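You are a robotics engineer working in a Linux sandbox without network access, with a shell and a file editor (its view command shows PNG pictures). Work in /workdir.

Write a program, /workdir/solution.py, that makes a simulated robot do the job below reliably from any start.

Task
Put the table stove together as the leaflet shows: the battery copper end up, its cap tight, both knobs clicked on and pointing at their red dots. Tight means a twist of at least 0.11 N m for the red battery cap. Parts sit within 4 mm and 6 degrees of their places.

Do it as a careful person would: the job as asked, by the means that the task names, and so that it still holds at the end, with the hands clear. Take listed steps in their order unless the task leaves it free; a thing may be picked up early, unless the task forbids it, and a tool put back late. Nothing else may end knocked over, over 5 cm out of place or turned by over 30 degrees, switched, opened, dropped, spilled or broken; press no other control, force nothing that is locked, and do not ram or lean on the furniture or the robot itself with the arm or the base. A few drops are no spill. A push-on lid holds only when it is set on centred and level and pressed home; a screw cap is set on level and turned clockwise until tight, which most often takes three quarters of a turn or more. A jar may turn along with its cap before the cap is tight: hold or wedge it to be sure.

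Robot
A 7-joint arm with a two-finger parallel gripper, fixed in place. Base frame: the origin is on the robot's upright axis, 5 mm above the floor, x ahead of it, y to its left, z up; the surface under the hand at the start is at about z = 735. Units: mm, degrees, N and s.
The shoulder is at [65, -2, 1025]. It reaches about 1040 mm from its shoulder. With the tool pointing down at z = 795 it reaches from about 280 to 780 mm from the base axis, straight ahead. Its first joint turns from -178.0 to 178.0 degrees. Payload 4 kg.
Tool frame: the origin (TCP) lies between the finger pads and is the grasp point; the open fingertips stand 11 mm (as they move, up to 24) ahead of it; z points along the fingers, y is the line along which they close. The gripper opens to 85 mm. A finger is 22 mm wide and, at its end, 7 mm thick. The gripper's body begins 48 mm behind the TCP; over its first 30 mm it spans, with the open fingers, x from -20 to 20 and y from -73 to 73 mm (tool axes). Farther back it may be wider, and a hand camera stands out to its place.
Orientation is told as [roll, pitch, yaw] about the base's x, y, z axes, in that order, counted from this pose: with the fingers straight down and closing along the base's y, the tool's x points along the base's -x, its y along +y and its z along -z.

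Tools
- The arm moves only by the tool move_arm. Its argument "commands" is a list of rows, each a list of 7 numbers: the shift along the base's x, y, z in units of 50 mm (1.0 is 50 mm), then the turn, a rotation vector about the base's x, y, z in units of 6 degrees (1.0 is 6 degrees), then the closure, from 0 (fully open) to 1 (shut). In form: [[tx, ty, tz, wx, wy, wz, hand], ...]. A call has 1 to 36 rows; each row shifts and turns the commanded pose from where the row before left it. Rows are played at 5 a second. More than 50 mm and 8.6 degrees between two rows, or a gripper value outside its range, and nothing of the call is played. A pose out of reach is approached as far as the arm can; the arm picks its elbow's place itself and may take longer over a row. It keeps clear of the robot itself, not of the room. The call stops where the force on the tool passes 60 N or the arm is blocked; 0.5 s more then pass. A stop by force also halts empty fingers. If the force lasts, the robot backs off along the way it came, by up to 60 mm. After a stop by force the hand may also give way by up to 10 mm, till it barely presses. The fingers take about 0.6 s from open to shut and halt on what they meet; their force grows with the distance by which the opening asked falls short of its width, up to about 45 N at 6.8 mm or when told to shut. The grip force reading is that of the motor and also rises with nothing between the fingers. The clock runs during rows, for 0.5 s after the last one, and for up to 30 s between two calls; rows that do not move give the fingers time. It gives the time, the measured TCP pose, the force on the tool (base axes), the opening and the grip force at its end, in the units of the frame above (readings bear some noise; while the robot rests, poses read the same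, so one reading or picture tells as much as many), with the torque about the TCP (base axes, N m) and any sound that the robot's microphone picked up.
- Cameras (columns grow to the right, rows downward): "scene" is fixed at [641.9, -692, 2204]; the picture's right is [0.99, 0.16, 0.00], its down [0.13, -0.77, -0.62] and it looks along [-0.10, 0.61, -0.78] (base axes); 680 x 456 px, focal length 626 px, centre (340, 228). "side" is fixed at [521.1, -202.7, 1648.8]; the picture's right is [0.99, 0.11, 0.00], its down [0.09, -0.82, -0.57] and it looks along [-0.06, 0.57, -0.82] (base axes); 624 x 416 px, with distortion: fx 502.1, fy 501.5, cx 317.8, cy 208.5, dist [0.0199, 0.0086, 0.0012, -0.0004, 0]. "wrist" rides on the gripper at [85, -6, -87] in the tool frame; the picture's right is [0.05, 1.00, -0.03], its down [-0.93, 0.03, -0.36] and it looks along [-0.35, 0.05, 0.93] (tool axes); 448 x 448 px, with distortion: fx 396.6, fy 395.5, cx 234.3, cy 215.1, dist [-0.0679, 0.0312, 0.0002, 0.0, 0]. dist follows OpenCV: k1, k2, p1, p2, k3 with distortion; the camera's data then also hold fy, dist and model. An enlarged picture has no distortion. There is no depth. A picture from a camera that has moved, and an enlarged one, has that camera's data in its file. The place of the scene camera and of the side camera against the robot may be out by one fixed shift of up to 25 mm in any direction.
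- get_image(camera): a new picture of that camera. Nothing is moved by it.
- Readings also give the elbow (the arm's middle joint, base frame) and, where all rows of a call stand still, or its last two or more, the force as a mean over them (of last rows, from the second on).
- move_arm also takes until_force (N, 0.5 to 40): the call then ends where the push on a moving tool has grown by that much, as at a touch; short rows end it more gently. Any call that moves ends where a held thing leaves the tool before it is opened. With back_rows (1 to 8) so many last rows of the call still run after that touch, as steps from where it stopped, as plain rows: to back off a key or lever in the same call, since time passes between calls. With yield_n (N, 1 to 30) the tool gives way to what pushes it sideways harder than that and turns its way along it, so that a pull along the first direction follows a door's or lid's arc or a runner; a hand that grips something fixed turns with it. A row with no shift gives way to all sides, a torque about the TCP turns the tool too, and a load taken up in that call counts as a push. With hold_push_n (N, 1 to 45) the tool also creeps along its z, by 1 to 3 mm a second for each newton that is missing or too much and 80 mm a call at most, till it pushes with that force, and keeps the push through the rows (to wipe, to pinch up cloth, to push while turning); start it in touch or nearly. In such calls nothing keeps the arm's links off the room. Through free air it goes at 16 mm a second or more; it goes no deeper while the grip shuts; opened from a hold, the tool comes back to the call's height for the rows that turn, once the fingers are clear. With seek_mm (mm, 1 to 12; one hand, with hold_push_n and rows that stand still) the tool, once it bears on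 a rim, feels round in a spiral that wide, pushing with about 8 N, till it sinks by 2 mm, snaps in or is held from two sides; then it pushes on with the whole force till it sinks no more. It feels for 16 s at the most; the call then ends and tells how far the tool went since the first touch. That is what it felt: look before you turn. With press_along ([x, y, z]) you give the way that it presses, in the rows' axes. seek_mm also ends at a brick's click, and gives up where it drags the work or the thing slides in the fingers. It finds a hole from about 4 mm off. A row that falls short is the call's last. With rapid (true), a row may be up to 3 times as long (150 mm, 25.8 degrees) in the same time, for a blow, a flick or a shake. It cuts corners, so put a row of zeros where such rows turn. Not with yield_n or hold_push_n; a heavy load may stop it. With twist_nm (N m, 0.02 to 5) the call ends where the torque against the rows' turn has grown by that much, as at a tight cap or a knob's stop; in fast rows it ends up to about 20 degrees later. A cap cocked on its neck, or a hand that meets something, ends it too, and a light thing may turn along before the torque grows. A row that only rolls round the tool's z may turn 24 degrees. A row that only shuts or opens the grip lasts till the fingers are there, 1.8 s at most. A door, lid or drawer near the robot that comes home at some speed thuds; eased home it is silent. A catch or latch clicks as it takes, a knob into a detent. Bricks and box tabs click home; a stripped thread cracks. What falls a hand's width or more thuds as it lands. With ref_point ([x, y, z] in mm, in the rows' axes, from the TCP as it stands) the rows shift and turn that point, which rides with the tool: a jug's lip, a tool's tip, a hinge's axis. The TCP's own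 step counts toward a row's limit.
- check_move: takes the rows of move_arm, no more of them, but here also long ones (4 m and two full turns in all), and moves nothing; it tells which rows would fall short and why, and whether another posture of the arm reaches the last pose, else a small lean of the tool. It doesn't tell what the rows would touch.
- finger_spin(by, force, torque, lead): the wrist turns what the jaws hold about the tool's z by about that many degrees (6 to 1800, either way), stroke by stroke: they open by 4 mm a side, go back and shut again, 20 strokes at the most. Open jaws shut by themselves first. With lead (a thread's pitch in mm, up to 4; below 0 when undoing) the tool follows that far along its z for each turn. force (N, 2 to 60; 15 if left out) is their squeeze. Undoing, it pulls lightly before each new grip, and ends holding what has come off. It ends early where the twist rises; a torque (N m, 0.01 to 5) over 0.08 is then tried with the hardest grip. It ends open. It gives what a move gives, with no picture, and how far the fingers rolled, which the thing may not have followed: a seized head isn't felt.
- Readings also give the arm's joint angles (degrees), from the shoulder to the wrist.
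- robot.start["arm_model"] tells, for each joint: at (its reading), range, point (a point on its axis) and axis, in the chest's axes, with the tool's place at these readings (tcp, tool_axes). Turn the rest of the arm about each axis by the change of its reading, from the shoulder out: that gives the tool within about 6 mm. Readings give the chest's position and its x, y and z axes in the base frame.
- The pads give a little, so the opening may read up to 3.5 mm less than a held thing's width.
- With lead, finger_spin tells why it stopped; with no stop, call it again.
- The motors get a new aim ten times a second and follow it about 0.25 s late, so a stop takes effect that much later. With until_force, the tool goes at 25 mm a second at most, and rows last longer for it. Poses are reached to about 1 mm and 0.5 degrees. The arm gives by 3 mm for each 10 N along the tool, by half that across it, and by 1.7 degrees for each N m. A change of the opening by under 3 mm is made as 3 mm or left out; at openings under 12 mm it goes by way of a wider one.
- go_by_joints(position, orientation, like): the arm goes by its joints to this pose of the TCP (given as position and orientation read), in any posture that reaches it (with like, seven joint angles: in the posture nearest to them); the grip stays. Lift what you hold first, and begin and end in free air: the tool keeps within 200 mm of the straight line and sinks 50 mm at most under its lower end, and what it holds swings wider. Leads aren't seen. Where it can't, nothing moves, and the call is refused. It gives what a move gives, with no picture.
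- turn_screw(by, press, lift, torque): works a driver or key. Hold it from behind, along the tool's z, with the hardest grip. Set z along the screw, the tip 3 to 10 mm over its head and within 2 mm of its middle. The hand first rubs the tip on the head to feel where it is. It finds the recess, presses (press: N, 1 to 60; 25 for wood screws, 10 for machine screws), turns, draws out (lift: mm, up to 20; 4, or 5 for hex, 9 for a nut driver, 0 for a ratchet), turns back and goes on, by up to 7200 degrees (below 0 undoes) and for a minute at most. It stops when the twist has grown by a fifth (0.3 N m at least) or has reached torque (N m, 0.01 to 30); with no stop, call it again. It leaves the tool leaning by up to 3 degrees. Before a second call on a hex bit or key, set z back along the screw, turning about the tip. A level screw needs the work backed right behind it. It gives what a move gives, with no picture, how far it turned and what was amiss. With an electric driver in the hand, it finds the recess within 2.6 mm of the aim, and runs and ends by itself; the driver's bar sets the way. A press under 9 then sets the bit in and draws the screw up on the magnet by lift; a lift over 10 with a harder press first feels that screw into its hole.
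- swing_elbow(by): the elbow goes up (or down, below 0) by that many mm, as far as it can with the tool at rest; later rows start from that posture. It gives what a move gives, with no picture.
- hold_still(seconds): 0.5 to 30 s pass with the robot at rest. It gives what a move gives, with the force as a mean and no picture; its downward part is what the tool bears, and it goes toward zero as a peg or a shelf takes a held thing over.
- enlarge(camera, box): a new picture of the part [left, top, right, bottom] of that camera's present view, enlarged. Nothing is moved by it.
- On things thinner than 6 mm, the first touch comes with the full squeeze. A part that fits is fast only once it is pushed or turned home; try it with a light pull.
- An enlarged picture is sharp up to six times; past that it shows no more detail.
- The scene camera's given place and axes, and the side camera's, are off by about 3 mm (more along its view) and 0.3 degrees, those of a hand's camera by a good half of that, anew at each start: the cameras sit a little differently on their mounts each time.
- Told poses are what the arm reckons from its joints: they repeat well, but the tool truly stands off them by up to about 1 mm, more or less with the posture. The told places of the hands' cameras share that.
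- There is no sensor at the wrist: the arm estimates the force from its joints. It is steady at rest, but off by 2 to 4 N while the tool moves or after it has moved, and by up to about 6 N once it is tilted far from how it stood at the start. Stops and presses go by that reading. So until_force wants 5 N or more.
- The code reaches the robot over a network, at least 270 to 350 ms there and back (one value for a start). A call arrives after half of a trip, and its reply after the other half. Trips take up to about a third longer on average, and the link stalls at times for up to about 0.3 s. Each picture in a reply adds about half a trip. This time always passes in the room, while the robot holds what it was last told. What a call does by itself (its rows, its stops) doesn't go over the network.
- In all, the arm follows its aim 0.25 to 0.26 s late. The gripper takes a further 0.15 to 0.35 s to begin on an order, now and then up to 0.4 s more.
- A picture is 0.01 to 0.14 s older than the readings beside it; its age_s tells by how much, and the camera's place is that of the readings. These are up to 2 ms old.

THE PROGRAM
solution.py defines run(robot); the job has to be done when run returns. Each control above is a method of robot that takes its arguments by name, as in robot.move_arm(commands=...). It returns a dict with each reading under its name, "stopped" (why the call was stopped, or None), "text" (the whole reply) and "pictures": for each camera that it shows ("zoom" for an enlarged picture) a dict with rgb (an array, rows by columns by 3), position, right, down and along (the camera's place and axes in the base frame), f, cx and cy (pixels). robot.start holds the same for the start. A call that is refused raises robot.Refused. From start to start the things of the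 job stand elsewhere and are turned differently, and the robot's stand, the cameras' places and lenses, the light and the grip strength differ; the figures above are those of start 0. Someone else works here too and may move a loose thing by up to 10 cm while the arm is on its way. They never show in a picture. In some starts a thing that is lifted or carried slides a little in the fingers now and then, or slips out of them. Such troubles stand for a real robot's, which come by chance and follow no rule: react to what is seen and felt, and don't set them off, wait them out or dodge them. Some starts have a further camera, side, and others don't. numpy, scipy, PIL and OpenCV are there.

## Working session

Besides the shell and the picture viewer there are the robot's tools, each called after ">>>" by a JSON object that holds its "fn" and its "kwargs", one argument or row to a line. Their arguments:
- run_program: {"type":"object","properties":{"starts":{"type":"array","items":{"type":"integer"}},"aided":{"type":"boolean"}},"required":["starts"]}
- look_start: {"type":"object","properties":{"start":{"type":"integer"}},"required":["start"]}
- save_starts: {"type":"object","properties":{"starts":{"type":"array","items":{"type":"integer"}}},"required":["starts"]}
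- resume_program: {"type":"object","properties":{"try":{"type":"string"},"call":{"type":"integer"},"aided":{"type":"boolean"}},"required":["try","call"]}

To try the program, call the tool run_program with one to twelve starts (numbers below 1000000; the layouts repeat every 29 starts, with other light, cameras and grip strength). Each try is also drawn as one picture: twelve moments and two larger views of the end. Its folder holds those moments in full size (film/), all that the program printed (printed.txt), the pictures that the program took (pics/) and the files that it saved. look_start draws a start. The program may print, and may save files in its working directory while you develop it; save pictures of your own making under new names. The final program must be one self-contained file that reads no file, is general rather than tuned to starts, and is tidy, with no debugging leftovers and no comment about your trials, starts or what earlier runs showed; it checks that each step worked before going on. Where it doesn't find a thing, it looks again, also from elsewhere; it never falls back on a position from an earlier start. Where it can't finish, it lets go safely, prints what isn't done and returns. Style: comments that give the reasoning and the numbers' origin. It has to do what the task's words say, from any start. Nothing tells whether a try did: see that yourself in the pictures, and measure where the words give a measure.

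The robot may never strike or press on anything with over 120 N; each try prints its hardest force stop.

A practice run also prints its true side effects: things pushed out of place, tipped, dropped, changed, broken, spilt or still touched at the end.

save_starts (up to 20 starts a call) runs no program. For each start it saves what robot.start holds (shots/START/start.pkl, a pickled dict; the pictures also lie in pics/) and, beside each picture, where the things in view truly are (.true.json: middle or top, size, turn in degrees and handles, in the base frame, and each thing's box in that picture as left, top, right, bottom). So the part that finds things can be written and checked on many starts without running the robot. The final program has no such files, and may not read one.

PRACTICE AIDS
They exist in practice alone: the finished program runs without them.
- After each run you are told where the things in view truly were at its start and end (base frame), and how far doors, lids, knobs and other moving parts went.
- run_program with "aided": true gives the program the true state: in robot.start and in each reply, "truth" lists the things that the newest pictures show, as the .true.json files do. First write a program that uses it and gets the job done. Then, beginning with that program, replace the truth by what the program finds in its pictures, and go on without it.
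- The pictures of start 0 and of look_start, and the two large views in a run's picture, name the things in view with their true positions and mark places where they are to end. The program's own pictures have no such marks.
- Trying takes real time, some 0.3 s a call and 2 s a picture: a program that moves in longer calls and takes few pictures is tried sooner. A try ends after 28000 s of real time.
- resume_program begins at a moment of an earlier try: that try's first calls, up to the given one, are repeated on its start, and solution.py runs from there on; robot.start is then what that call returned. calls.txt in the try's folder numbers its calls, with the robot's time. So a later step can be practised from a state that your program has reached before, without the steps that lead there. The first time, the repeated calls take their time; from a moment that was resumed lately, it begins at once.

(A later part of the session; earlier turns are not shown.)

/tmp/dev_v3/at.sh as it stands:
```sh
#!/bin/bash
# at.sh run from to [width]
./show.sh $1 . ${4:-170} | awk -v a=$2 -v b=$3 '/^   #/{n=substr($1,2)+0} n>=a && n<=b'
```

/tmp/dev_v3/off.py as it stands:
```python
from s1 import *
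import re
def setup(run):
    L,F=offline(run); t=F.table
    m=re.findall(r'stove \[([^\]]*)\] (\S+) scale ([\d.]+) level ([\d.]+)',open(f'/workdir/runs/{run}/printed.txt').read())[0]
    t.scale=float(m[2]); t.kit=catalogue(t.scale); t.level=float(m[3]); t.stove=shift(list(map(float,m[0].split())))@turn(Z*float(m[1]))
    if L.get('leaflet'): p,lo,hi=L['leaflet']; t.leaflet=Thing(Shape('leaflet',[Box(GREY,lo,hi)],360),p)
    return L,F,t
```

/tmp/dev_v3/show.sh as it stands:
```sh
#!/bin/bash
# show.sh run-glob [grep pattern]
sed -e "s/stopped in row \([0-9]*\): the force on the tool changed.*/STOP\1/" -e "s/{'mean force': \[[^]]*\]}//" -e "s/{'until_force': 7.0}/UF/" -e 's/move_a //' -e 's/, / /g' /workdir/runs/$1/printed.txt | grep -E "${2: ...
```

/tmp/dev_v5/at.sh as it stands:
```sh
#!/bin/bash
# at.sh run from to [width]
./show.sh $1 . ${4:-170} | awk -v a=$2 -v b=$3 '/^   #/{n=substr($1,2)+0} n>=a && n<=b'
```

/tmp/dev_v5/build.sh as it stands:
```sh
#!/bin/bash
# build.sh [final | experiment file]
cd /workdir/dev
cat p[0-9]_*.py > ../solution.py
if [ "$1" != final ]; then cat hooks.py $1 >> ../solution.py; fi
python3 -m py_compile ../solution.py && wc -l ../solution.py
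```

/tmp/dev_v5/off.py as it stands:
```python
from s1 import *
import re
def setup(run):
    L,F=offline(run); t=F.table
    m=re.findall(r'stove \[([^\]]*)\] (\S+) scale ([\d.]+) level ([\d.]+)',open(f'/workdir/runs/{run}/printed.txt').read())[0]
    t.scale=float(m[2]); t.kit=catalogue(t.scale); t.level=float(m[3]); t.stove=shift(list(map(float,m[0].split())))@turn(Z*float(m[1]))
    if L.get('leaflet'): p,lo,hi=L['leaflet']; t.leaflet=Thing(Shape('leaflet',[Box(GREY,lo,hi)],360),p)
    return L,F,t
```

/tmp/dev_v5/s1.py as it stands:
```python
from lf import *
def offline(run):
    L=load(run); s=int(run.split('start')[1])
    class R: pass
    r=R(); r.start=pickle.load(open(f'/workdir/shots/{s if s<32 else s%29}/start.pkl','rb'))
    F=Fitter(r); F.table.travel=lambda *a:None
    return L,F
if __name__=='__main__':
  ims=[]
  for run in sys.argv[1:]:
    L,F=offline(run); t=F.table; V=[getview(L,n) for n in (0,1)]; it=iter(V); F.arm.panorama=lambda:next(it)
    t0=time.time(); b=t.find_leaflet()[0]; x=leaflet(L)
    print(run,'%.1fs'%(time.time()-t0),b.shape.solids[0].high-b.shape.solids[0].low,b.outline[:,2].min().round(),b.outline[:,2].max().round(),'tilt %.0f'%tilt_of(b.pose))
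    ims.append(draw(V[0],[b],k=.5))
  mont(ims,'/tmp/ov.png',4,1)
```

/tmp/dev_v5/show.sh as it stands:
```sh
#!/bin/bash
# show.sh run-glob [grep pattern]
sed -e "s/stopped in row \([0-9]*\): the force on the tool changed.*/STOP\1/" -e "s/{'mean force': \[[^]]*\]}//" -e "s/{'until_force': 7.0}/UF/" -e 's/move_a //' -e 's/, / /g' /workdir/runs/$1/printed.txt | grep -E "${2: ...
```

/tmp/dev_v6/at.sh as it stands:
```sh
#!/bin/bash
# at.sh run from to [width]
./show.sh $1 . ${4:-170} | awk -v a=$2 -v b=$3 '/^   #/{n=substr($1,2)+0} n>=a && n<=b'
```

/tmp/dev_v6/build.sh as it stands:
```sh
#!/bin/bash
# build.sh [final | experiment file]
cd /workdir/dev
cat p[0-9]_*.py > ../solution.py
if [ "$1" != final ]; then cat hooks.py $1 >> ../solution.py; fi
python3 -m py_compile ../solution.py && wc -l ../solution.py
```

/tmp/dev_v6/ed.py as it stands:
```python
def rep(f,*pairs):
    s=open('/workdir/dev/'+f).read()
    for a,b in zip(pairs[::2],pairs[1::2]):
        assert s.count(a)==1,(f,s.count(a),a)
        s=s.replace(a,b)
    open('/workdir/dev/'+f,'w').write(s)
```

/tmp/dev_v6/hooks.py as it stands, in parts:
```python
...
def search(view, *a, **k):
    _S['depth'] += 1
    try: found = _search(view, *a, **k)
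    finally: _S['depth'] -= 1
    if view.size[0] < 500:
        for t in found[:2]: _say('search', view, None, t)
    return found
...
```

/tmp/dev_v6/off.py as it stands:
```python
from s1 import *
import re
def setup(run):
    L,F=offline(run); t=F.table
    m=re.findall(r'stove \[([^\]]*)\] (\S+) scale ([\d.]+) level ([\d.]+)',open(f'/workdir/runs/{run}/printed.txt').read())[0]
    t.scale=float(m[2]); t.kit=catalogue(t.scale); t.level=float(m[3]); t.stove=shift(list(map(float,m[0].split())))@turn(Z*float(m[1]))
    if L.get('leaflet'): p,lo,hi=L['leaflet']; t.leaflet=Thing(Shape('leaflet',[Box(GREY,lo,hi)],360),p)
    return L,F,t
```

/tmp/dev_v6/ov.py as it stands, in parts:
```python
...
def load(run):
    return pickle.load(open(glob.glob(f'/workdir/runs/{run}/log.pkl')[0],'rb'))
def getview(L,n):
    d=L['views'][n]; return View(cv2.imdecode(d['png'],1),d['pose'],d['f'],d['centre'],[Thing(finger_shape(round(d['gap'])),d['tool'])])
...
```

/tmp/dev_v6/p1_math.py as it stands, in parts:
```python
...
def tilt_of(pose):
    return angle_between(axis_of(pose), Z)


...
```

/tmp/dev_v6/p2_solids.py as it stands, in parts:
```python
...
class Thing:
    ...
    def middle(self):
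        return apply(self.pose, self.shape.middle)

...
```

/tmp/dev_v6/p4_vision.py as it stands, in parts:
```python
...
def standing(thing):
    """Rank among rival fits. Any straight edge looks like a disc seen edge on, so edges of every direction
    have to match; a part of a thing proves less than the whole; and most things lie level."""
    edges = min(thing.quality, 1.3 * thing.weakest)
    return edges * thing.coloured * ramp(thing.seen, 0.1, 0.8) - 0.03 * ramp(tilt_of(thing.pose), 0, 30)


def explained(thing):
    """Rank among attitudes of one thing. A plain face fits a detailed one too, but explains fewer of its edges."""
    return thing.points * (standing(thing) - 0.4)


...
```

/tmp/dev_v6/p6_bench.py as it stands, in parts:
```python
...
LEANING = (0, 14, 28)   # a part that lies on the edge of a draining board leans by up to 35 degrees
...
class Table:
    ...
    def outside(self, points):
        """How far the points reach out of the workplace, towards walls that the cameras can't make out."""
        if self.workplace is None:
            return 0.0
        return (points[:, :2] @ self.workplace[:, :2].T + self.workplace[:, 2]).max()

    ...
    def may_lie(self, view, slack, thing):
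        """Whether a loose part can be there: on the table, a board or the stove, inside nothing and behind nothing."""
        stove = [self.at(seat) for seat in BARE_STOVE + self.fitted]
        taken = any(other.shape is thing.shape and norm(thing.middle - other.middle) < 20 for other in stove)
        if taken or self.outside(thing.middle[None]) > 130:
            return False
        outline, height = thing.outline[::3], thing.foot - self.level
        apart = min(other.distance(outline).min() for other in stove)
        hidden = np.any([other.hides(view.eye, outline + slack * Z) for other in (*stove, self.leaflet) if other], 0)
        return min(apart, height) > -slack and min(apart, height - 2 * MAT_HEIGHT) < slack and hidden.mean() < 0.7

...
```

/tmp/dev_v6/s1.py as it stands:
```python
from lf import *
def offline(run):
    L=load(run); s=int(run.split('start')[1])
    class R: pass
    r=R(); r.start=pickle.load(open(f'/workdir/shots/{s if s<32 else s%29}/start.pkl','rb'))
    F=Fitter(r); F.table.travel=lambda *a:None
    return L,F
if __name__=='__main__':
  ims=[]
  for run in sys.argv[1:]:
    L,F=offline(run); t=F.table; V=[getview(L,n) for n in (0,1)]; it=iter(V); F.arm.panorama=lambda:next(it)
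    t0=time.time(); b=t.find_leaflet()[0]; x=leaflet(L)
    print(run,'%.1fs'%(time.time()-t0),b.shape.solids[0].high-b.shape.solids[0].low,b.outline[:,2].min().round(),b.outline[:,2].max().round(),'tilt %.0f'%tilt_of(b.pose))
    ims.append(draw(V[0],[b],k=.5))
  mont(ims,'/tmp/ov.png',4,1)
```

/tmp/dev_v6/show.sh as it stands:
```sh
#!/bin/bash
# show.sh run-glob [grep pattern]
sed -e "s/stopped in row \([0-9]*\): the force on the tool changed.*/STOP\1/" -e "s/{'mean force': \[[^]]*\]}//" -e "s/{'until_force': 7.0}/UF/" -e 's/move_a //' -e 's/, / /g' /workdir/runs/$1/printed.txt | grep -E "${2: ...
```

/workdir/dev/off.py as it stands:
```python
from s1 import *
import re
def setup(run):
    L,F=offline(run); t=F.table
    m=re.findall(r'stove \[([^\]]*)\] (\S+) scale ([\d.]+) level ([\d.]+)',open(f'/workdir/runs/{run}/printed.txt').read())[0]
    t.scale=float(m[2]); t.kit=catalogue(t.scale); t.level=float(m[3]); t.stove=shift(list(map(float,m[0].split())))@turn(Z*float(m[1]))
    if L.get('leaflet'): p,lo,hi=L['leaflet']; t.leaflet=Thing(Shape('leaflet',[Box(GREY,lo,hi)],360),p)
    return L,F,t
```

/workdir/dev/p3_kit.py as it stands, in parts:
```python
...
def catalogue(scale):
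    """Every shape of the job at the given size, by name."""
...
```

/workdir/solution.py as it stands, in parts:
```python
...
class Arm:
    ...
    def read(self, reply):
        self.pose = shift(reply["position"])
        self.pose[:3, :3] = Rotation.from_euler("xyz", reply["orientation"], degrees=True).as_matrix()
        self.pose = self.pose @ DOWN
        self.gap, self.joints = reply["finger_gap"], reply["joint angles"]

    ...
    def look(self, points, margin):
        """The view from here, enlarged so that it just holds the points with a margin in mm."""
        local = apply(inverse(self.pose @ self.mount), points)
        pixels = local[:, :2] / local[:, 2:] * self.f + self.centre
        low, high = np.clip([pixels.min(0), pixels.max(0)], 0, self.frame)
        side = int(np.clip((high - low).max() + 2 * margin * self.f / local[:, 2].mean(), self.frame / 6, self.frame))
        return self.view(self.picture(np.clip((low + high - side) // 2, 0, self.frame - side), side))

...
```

```bash
cd /workdir/dev && ./at.sh 031_start203 462 560 190 | grep -v '^   #' | head -70; ./show.sh 031_start203 'parts [0-9.]*s' 400 | tail -4
```

```text
  v111 pick small burner lid q0.72 s1.00 c1.0 at[702.8 185.  752.3] tilt 179.1 d[-1.   1.5 -1. ] [ 0.1 -0.1  0. ] err[-1.2  0.   1.3] truetilt 180
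> set_aside  #466
small burner lid: the arm stopped in row 15: the held thing left the tool; the commanded pose is now the measured one
  v112 search small burner lid q0.57 s0.82 c1.0 at[761.2  30.  753.1] tilt 18.9  err[-7.8  4.  11.1] truetilt 180
  v112 search small burner lid q0.55 s1.00 c1.0 at[772.6 287.  752.4] tilt 43.6  err[  3.6 261.   10.4] truetilt 180
  v112 search small burner lid q0.57 s0.95 c1.0 at[767.7  27.  745.2] tilt 179.3  err[-1.3  1.   3.2] truetilt 180
  v112 search small burner lid q0.32 s0.77 c1.0 at[581.1 400.9 759.6] tilt 70.0  err[-187.9  374.9   17.6] truetilt 180
  v114 measure_part small burner lid q0.22 s1.00 c0.7 at[760.5  28.1 756.6] tilt 21.3 d[-0.7 -1.9  3.6] [-2.  -1.8  0.5] err[-8.5  2.1 14.6] truetilt 180
  v114 search small burner lid q0.62 s1.00 c1.0 at[749.5  29.1 750.1] tilt 3.0  err[-19.5   3.1   8.1] truetilt 180
  v114 true_way_up small burner lid q0.41 s1.00 c1.0 at[753.1  28.6 753.4] tilt 177.8 d[ 3.5 -0.8 -1.7] [ 1.5  0.5 -0.1] err[-15.9   2.6  11.4] truetilt 180
> plan  #477
  plan 4.9s ('cost 13.19' 'width 43.7' 'lean pick 30 drop 30' array([-2.4  4.2 28. ]))
  v115 pick small burner lid q0.16 s1.00 c0.3 at[750.3  34.5 751. ] tilt 7.3 d[ 3.1  4.6 -0.6] [-4.8 -5.6 -0.1] err[-18.7   8.5   9. ] truetilt 180
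  v115 pick small burner lid q0.17 s1.00 c0.4 at[753.6  30.2 749.1] tilt 0.2 d[ 0.4  0.3 -2.5] [0.2 0.1 0. ] err[-15.4   4.2   7.1] truetilt 180
  v115 pick small burner lid q0.37 s0.82 c0.6 at[754.8  37.9 751.8] tilt 6.3 d[4.6 2.7 0.2] [-3.8  5.  -0.5] err[-14.2  11.9   9.8] truetilt 180
  v115 pick small burner lid q0.15 s1.00 c0.4 at[747.   38.2 753.5] tilt 1.9 d[2.8 3.1 1.9] [-0.6 -1.8 -0. ] err[-22.   12.2  11.5] truetilt 180
  v115 pick small burner lid q0.04 s1.00 c0.3 at[743.1  32.  750.8] tilt 1.9 d[ 1.9  2.  -0.8] [-1.7  0.8  0. ] err[-25.9   6.    8.8] truetilt 180
  v115 pick small burner lid q0.06 s1.00 c0.4 at[747.5  30.3 750.2] tilt 6.9 d[ 3.3  5.5 -1.4] [-3.6  5.9 -0. ] err[-21.5   4.3   8.2] truetilt 180
  v115 pick small burner lid q0.10 s1.00 c0.5 at[754.   29.4 748.4] tilt 2.4 d[ 3.8  4.6 -3.2] [-1.4  1.9  0.2] err[-15.    3.4   6.4] truetilt 180
small burner lid: the fingers missed the small burner lid
> find_stove  #523
  stove [388.7 443.5 794.8] -42.8 2.7s
> measure_stove #523
  v120 search large burner lid q0.72 s1.00 c1.0 at[355.7 516.4 829.6] tilt 1.4  err[-0.3 -0.6 -0.4] truetilt 0
  v121 search small flame ring q0.77 s1.00 c1.0 at[465.2 414.1 823.7] tilt 0.3  err[ 0.2 -0.9  0.7] truetilt 0
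  v122 search well q0.80 s1.00 c1.0 at[429.7 307.3 798.4] tilt 3.4  
  v120 measure_stove large burner lid q0.68 s1.00 c1.0 at[355.8 516.2 829.1] tilt 0.1 d[ 0.  -0.2 -0.5] [ 0.1 -0.  -0. ] err[-0.2 -0.8 -0.9] truetilt 0
  v121 measure_stove small flame ring q0.78 s1.00 c1.0 at[465.2 414.  823.5] tilt 0.0 d[ 0.  -0.  -0.1] [ 0.  0. -0.] err[ 0.2 -1.   0.5] truetilt 0
  v122 measure_stove well q0.70 s1.00 c1.0 at[429.5 307.9 799.7] tilt 0.0 d[-0.1  0.6  1.3] [-0. -0. -0.] 
  v120 measure_stove large burner lid q0.69 s1.00 c1.0 at[355.8 516.2 829.1] tilt 0.1 d[-0. -0. -0.] [ 0.1 -0.  -0. ] err[-0.2 -0.8 -0.9] truetilt 0
  v121 measure_stove small flame ring q0.78 s1.00 c1.0 at[465.2 414.  823.5] tilt 0.0 d[-0. -0. -0.] [0. 0. 0.] err[ 0.2 -1.   0.5] truetilt 0
  v122 measure_stove well q0.70 s1.00 c1.0 at[429.5 307.9 799.7] tilt 0.0 d[-0.  0.  0.] [-0. -0. -0.] 
  v120 measure_stove large burner lid q0.69 s1.00 c1.0 at[355.8 516.2 829.1] tilt 0.1 d[-0.  0. -0.] [ 0.1 -0.  -0. ] err[-0.2 -0.8 -0.9] truetilt 0
  v121 measure_stove small flame ring q0.78 s1.00 c1.0 at[465.2 414.  823.5] tilt 0.0 d[0. 0. 0.] [0. 0. 0.] err[ 0.2 -1.   0.5] truetilt 0
  v122 measure_stove well q0.70 s1.00 c1.0 at[429.5 307.9 799.7] tilt 0.0 d[-0. -0. -0.] [-0. -0. -0.] 
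  stove [391.3 444.2 794.8] -42.6 scale 1.0058 level 735.5 [{'name': 'table stove' 'centre': [391.0 444.0 775.0] 'size': [306.0 226.0 80.0] 'yaw': -42.0 'tilt': 0 'foot_top_z': [735.0 815.0]
> list_parts  #529
  7 parts 9.8s [('small burner lid' [765.0 27.0 741.0] 0.88 3) ('battery cap' [607.0 102.0 753.0] 0.87 1) ('knob' [152.0 424.0 746.0] 0.67 2) ('pot stand' [169.0 740.0 770.0] 0.65 1) ('pot s
  v123 search small burner lid q0.32 s1.00 c0.8 at[736.9  33.7 750. ] tilt 32.8  err[-32.1   7.7   8. ] truetilt 180
  v123 search small burner lid q0.47 s1.00 c0.8 at[746.4  35.  755.8] tilt 109.7  err[-22.6   9.   13.8] truetilt 180
  v124 measure_part small burner lid q0.35 s1.00 c0.8 at[745.   35.3 756.4] tilt 108.7 d[-1.4  0.3  0.6] [ 0.3  1.  -0.2] err[-24.    9.3  14.4] truetilt 180
  v124 search small burner lid q0.63 s1.00 c1.0 at[753.1  28.4 746.3] tilt 2.0  err[-15.9   2.4   4.3] truetilt 180
  v124 true_way_up small burner lid q0.45 s1.00 c1.0 at[757.6  27.6 749.2] tilt 177.4 d[ 4.4 -0.9 -2.2] [ 1.8  0.7 -0.1] err[-11.4   1.6   7.2] truetilt 180
> plan  #534
  plan 4.6s ('cost 16.67' 'width 43.7' 'lean pick 30 drop 30' array([-2.4  4.2 28. ]))
  v125 pick small burner lid q0.68 s1.00 c1.0 at[768.8  26.2 737.9] tilt 0.3 d[ 8.4  0.3 -3.9] [-0.3  0.  -0. ] err[-0.2  0.2 -4.1] truetilt 180
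small burner lid: the fingers missed the small burner lid
  v126 search small burner lid q0.37 s1.00 c1.0 at[745.5  26.  764. ] tilt 115.5  err[-34.5  14.   22. ] truetilt 180
  v127 measure_part small burner lid q0.35 s1.00 c1.0 at[754.8  22.  757.4] tilt 113.5 d[ 9.2 -4.  -6.6] [-2.6  2.8  7. ] err[-25.2  10.   15.4] truetilt 180
  v128 search small burner lid q0.43 s0.67 c1.0 at[190.6 731.5 751.2] tilt 33.6  err[-589.4  719.5    9.2] truetilt 180
  v128 search small burner lid q0.55 s1.00 c0.7 at[425.2 737.8 749.6] tilt 33.5  err[-354.8  725.8    7.6] truetilt 180
  v128 search small burner lid q0.49 s1.00 c1.0 at[201.3 732.4 762.9] tilt 87.8  err[-578.7  720.4   20.9] truetilt 180
  v128 search small burner lid q0.57 s0.74 c1.0 at[221.7 743.5 766.5] tilt 80.4  err[-558.3  731.5   24.5] truetilt 180
  v128 search small burner lid q0.51 s1.00 c1.0 at[354.2 503.4 817.8] tilt 24.4  err[-425.8  491.4   75.8] truetilt 180
  v128 search small burner lid q0.31 s1.00 c0.7 at[372.5 494.7 804.5] tilt 31.8  err[-407.5  482.7   62.5] truetilt 180
  v128 search small burner lid q0.33 s1.00 c1.0 at[343.1 498.4 828.9] tilt 63.3  err[-436.9  486.4   86.9] truetilt 180
  v128 search small burner lid q0.39 s1.00 c1.0 at[346.1 547.2 816.5] tilt 86.0  err[-433.9  535.2   74.5] truetilt 180
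  v128 search small burner lid q0.37 s0.91 c0.3 at[447.1 417.4 840.3] tilt 32.2  err[-332.9  405.4   98.3] truetilt 180
  v128 search small burner lid q0.49 s1.00 c0.1 at[429.  432.8 832.8] tilt 38.7  err[-351.   420.8   90.8] truetilt 180
  v128 search small burner lid q0.35 s1.00 c1.0 at[341.  513.5 847.5] tilt 67.8  err[-439.   501.5  105.5] truetilt 180
  v128 search small burner lid q0.24 s1.00 c1.0 at[349.8 496.9 843.2] tilt 170.3  err[-430.2  484.9  101.2] truetilt 180
  v129 measure_part small burner lid q0.83 s0.56 c1.0 at[353.9 504.4 817.8] tilt 20.0 d[-0.3  0.9 -0. ] [ 4.6  1.4 -0.8] err[-426.1  492.4   75.8] truetilt 180
  v129 search small burner lid q0.27 s0.44 c1.0 at[345.  505.1 816.8] tilt 171.8  err[-435.   493.1   74.8] truetilt 180
  v130 measure_part small burner lid q0.26 s1.00 c1.0 at[343.4 498.1 832.7] tilt 60.0 d[ 0.3 -0.2  3.8] [ 3.3 -2.  -3.7] err[-436.6  486.1   90.7] truetilt 180
  v130 search small burner lid q0.14 s1.00 c1.0 at[338.6 490.4 833.1] tilt 97.3  err[-441.4  478.4   91.1] truetilt 180
  v131 measure_part small burner lid q0.25 s0.95 c1.0 at[341.5 513.8 846.7] tilt 64.0 d[ 0.4  0.4 -0.7] [-1.3 -3.6  0.8] err[-438.5  501.8  104.7] truetilt 180
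  v131 search small burner lid q0.37 s0.78 c1.0 at[348.6 519.  846.4] tilt 61.3  err[-431.4  507.   104.4] truetilt 180
  v132 measure_part small burner lid q0.47 s0.64 c1.0 at[344. 545. 808.] tilt 72.6 d[-2.1 -2.2 -8.6] [-12.2  -5.5   4.1] err[-436.  533.   66.] truetilt 180
  v132 search small burner lid q0.45 s0.74 c1.0 at[351.1 544.  819.9] tilt 82.8  err[-428.9  532.    77.9] truetilt 180
  v133 search small burner lid q0.47 s0.95 c0.6 at[550.2 649.2 752.3] tilt 32.0  err[-229.8  637.2   10.3] truetilt 180
  14 parts 17.9s [('small burner lid' [561.0 246.0 754.0] 0.98 2) ('drip bowl' [696.0 193.0 751.0] 0.95 1) ('large burner lid' [112.0 545.0 751.0] 0.96 12) ('small flame ring' [579.0 330.0 743.0] 0.9 7) ('battery cap' [607.0 102.0 753.0] 0.86 1) ('large flame ring' [215.0 572.0 749.0] 0.86 1) ('drip bowl' [-2.0 667.0 750.0] 0.71 1) ('knob' [152.0 424.0 747.0] 0.68 2) ('pot stand' [169.0 740.0 771.
  8 parts 11.7s [('small burner lid' [562.0 246.0 755.0] 0.98 1) ('large burner lid' [688.0 197.0 752.0] 0.92 9) ('battery cap' [607.0 102.0 753.0] 0.85 1) ('knob' [152.0 424.0 746.0] 0.66 2) ('pot stand' [169.0 740.0 770.0] 0.65 1) ('pot stand' [791.0 336.0 767.0] 0.65 7) ('knob' [444.0 205.0 754.0] 0.64 1) ('battery' [493.0 162.0 756.0] 0.62 1)]
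  7 parts 9.8s [('small burner lid' [765.0 27.0 741.0] 0.88 3) ('battery cap' [607.0 102.0 753.0] 0.87 1) ('knob' [152.0 424.0 746.0] 0.67 2) ('pot stand' [169.0 740.0 770.0] 0.65 1) ('pot stand' [791.0 336.0 767.0] 0.64 7) ('knob' [444.0 205.0 753.0] 0.62 1) ('battery' [492.0 169.0 762.0] 0.56 0)]
  7 parts 21.5s [('battery cap' [607.0 102.0 753.0] 0.87 1) ('knob' [153.0 424.0 746.0] 0.66 1) ('battery' [493.0 163.0 758.0] 0.64 0) ('pot stand' [791.0 337.0 767.0] 0.64 7) ('pot stand' [169.0 740.0 770.0] 0.64 1) ('knob' [443.0 205.0 753.0] 0.63 2) ('small burner lid' [363.0 -51.0 762.0] 0.39 88)]
```

```bash
cd /workdir/dev && export OMP_NUM_THREADS=1 OPENBLAS_NUM_THREADS=1 && cat q14.py | head -40; python3 q14.py 031_start203:112,114,115,123,124,125
```

```text
from off import *
ims=[]
for a in sys.argv[1:]:
    run,ns=a.split(':'); L=load(run)
    for n in ns.split(','):
        im=cv2.resize(draw(getview(L,int(n)),[],k=1,gam=.5),(330,330),interpolation=cv2.INTER_AREA); cv2.putText(im,n,(5,20),0,.7,(0,255,255),2); ims.append(im)
mont(ims,'/tmp/ov.png',4,1)
```

View /tmp/ov.png

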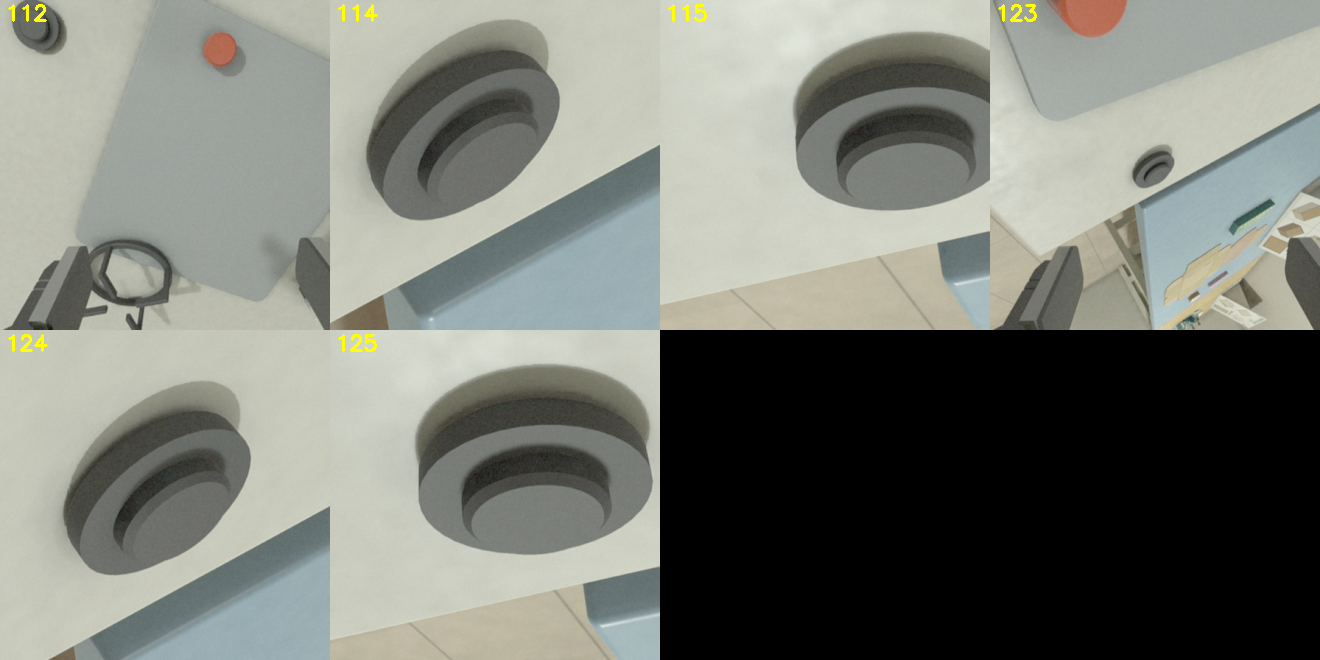

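```bash
cd /workdir/dev && export OMP_NUM_THREADS=1 OPENBLAS_NUM_THREADS=1 && cat off.py | head -30; cat > q17.py <<'EOF'
from off import *
L=load('031_start203')
kit=catalogue(1.0058)
# workplace as first seen
pts=[np.array([[65,-2.]])]
for x in L['truth0'] or []:
    if x['name'] in ('table stove','iron pot stand','red battery cap','battery','stove knob','drip bowl'):
        r=x['size'][0]/2 if x['name']!='table stove' else 100
        a=np.linspace(0,6.28,24); pts.append(np.array(x['centre'][:2])+r*np.c_[np.cos(a),np.sin(a)])
eq=ConvexHull(np.vstack(pts)).equations
for p in ([769,26],[750,29],[780,12]): print(p,(np.array(p)@eq[:,:2].T+eq[:,2]).max().round())
for n in (114,124):
    v=getview(L,n)
    for tilts in (LEANING,(90,180)):
        for t in search(v,kit['small burner lid'],740,tilts,places=1):
            print(n,tilts,t.middle.round(1),round(tilt_of(t.pose)),round(t.quality,2),round(standing(t),2),round(explained(t),1))
EOF
python3 q17.py
```

```text
from s1 import *
import re
def setup(run):
    L,F=offline(run); t=F.table
    m=re.findall(r'stove \[([^\]]*)\] (\S+) scale ([\d.]+) level ([\d.]+)',open(f'/workdir/runs/{run}/printed.txt').read())[0]
    t.scale=float(m[2]); t.kit=catalogue(t.scale); t.level=float(m[3]); t.stove=shift(list(map(float,m[0].split())))@turn(Z*float(m[1]))
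    if L.get('leaflet'): p,lo,hi=L['leaflet']; t.leaflet=Thing(Shape('leaflet',[Box(GREY,lo,hi)],360),p)
    return L,F,t
[769, 26] 129.0
[750, 29] 117.0
[780, 12] 147.0
114 (0, 14, 28) [743.3  35.7 754.5] 9 0.43 0.38 -1.8
114 (90, 180) [768.   24.8 744. ] 180 0.63 0.6 35.1
124 (0, 14, 28) [752.5  28.6 746.6] 2 0.6 0.58 13.6
124 (90, 180) [767.8  25.1 743.7] 180 0.62 0.59 32.5
```

```bash
cd /workdir/dev && python3 - <<'EOF'
from ed import rep
rep('p6_bench.py',
"""        if taken or self.outside(thing.middle[None]) > 130:
""",
"""        # A part may have been moved by 10 cm; one that stays lost may have rolled twice as far.
        if taken or self.outside(thing.middle[None]) > 130 + 20 * min(self.misses, 4):
""")
EOF
./build.sh final; awk 'length>120' ../solution.py | wc -l; grep -n -i -E "truth|pickle|open\(|debug|start [0-9]|trial|TODO|print\(" ../solution.py; python3 -m pyflakes ../solution.py 2>&1 | head; cat p1_math.py | head -60; cp -r /workdir/dev /tmp/dev_v7
```

```text
1694 ../solution.py
0
641:        trials = random.standard_normal((starts, 6)) @ np.linalg.inv(stiffness)
642:        trials[0] = 0
644:            misses = offsets - (trials @ slopes.T)[..., None]
650:            pull = weighted @ misses[..., None] - ((moved + trials) @ prior)[..., None]
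651:            trials = trials + np.linalg.solve(weighted @ slopes + prior, pull)[..., 0]
652:        best = np.argmax(votes.mean(1) - 0.004 * (((moved + trials) @ axes / spread) ** 2).sum(1))
653:        thing = thing.moved(shift(trials[best, :3]) @ turn(trials[best, 3:], thing.middle))
654:        moved += trials[best]
1670:                print(f"{seat.name}: {trouble}")
1690:        print("The stove is put together.")
1692:        print("Not done:", ", ".join(seat.name for seat in STEPS if seat not in fitter.table.fitted))
python3.13: No module named pyflakes
import collections
import contextlib
import functools
import itertools
from dataclasses import dataclass, replace

import cv2
import numpy as np
from numpy.lib.stride_tricks import sliding_window_view
from scipy.spatial import ConvexHull
from scipy.spatial.transform import Rotation

# ---------------------------------------------------------------- geometry
# Millimetres and degrees throughout; a pose is a 4 x 4 matrix.

X, Y, Z = np.eye(3)
norm = np.linalg.norm


def unit(v):
    return v / np.maximum(norm(v, axis=-1, keepdims=True), 1e-12)


def wrap(degrees):
    return (degrees + 180) % 360 - 180


def heading(v):
    return np.degrees(np.arctan2(v[1], v[0]))


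def angle_between(a, b):
    return np.degrees(np.arccos(np.clip(unit(a) @ unit(b), -1, 1)))


def shift(v):
    pose = np.eye(4)
    pose[:3, 3] = v
    return pose


def turn(vector, about=(0, 0, 0)):
    """The turn by a rotation vector (degrees) about a point."""
    pose = np.eye(4)
    pose[:3, :3] = cv2.Rodrigues(np.radians(np.asarray(vector, float)))[0]
    pose[:3, 3] = about - pose[:3, :3] @ about
    return pose


def turn_vector(pose):
    return Rotation.from_matrix(pose[:3, :3]).as_rotvec(degrees=True)


def swing(a, b, about=(0, 0, 0)):
    """The shortest turn that takes direction a to direction b."""
    axis = np.cross(a, b)
    if norm(axis) < 1e-9:
        axis = np.cross(a, X if abs(a[0]) < 0.9 else Y)
    return turn(unit(axis) * angle_between(a, b), about)
```

```bash
cd /workdir/dev && sed -i 's/\btrials\b/guesses/g' p4_vision.py && python3 - <<'EOF'
s=open('p1_math.py').read()
doc='''"""Puts the table stove together in the leaflet's order.

Each part has a model of simple solids, by whose edges and colours the wrist camera finds and measures it.
A step takes one part, lines it up with its mate in one picture, lowers it to the touch and looks whether
it sits. A step that fails is begun anew from an empty hand and a fresh look.
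"""

'''
open('p1_math.py','w').write(doc+s)
EOF
./build.sh final; awk 'length>120' ../solution.py; python3 - <<'EOF'
import ast,re,collections
src=open('/workdir/solution.py').read(); t=ast.parse(src)
names=set()
for n in ast.walk(t):
    if isinstance(n,(ast.FunctionDef,ast.ClassDef)): names.add(n.name)
    if isinstance(n,ast.Name) and isinstance(n.ctx,ast.Store): names.add(n.id)
    if isinstance(n,ast.Attribute) and isinstance(n.ctx,ast.Store): names.add(n.attr)
    if isinstance(n,ast.alias): names.add(n.asname or n.name)
    if isinstance(n,ast.arg): names.add(n.arg)
print([n for n in names if len(re.findall(r'\b'+re.escape(n)+r'\b',src))<2])
EOF
```

```text
1701 ../solution.py
['run']
```

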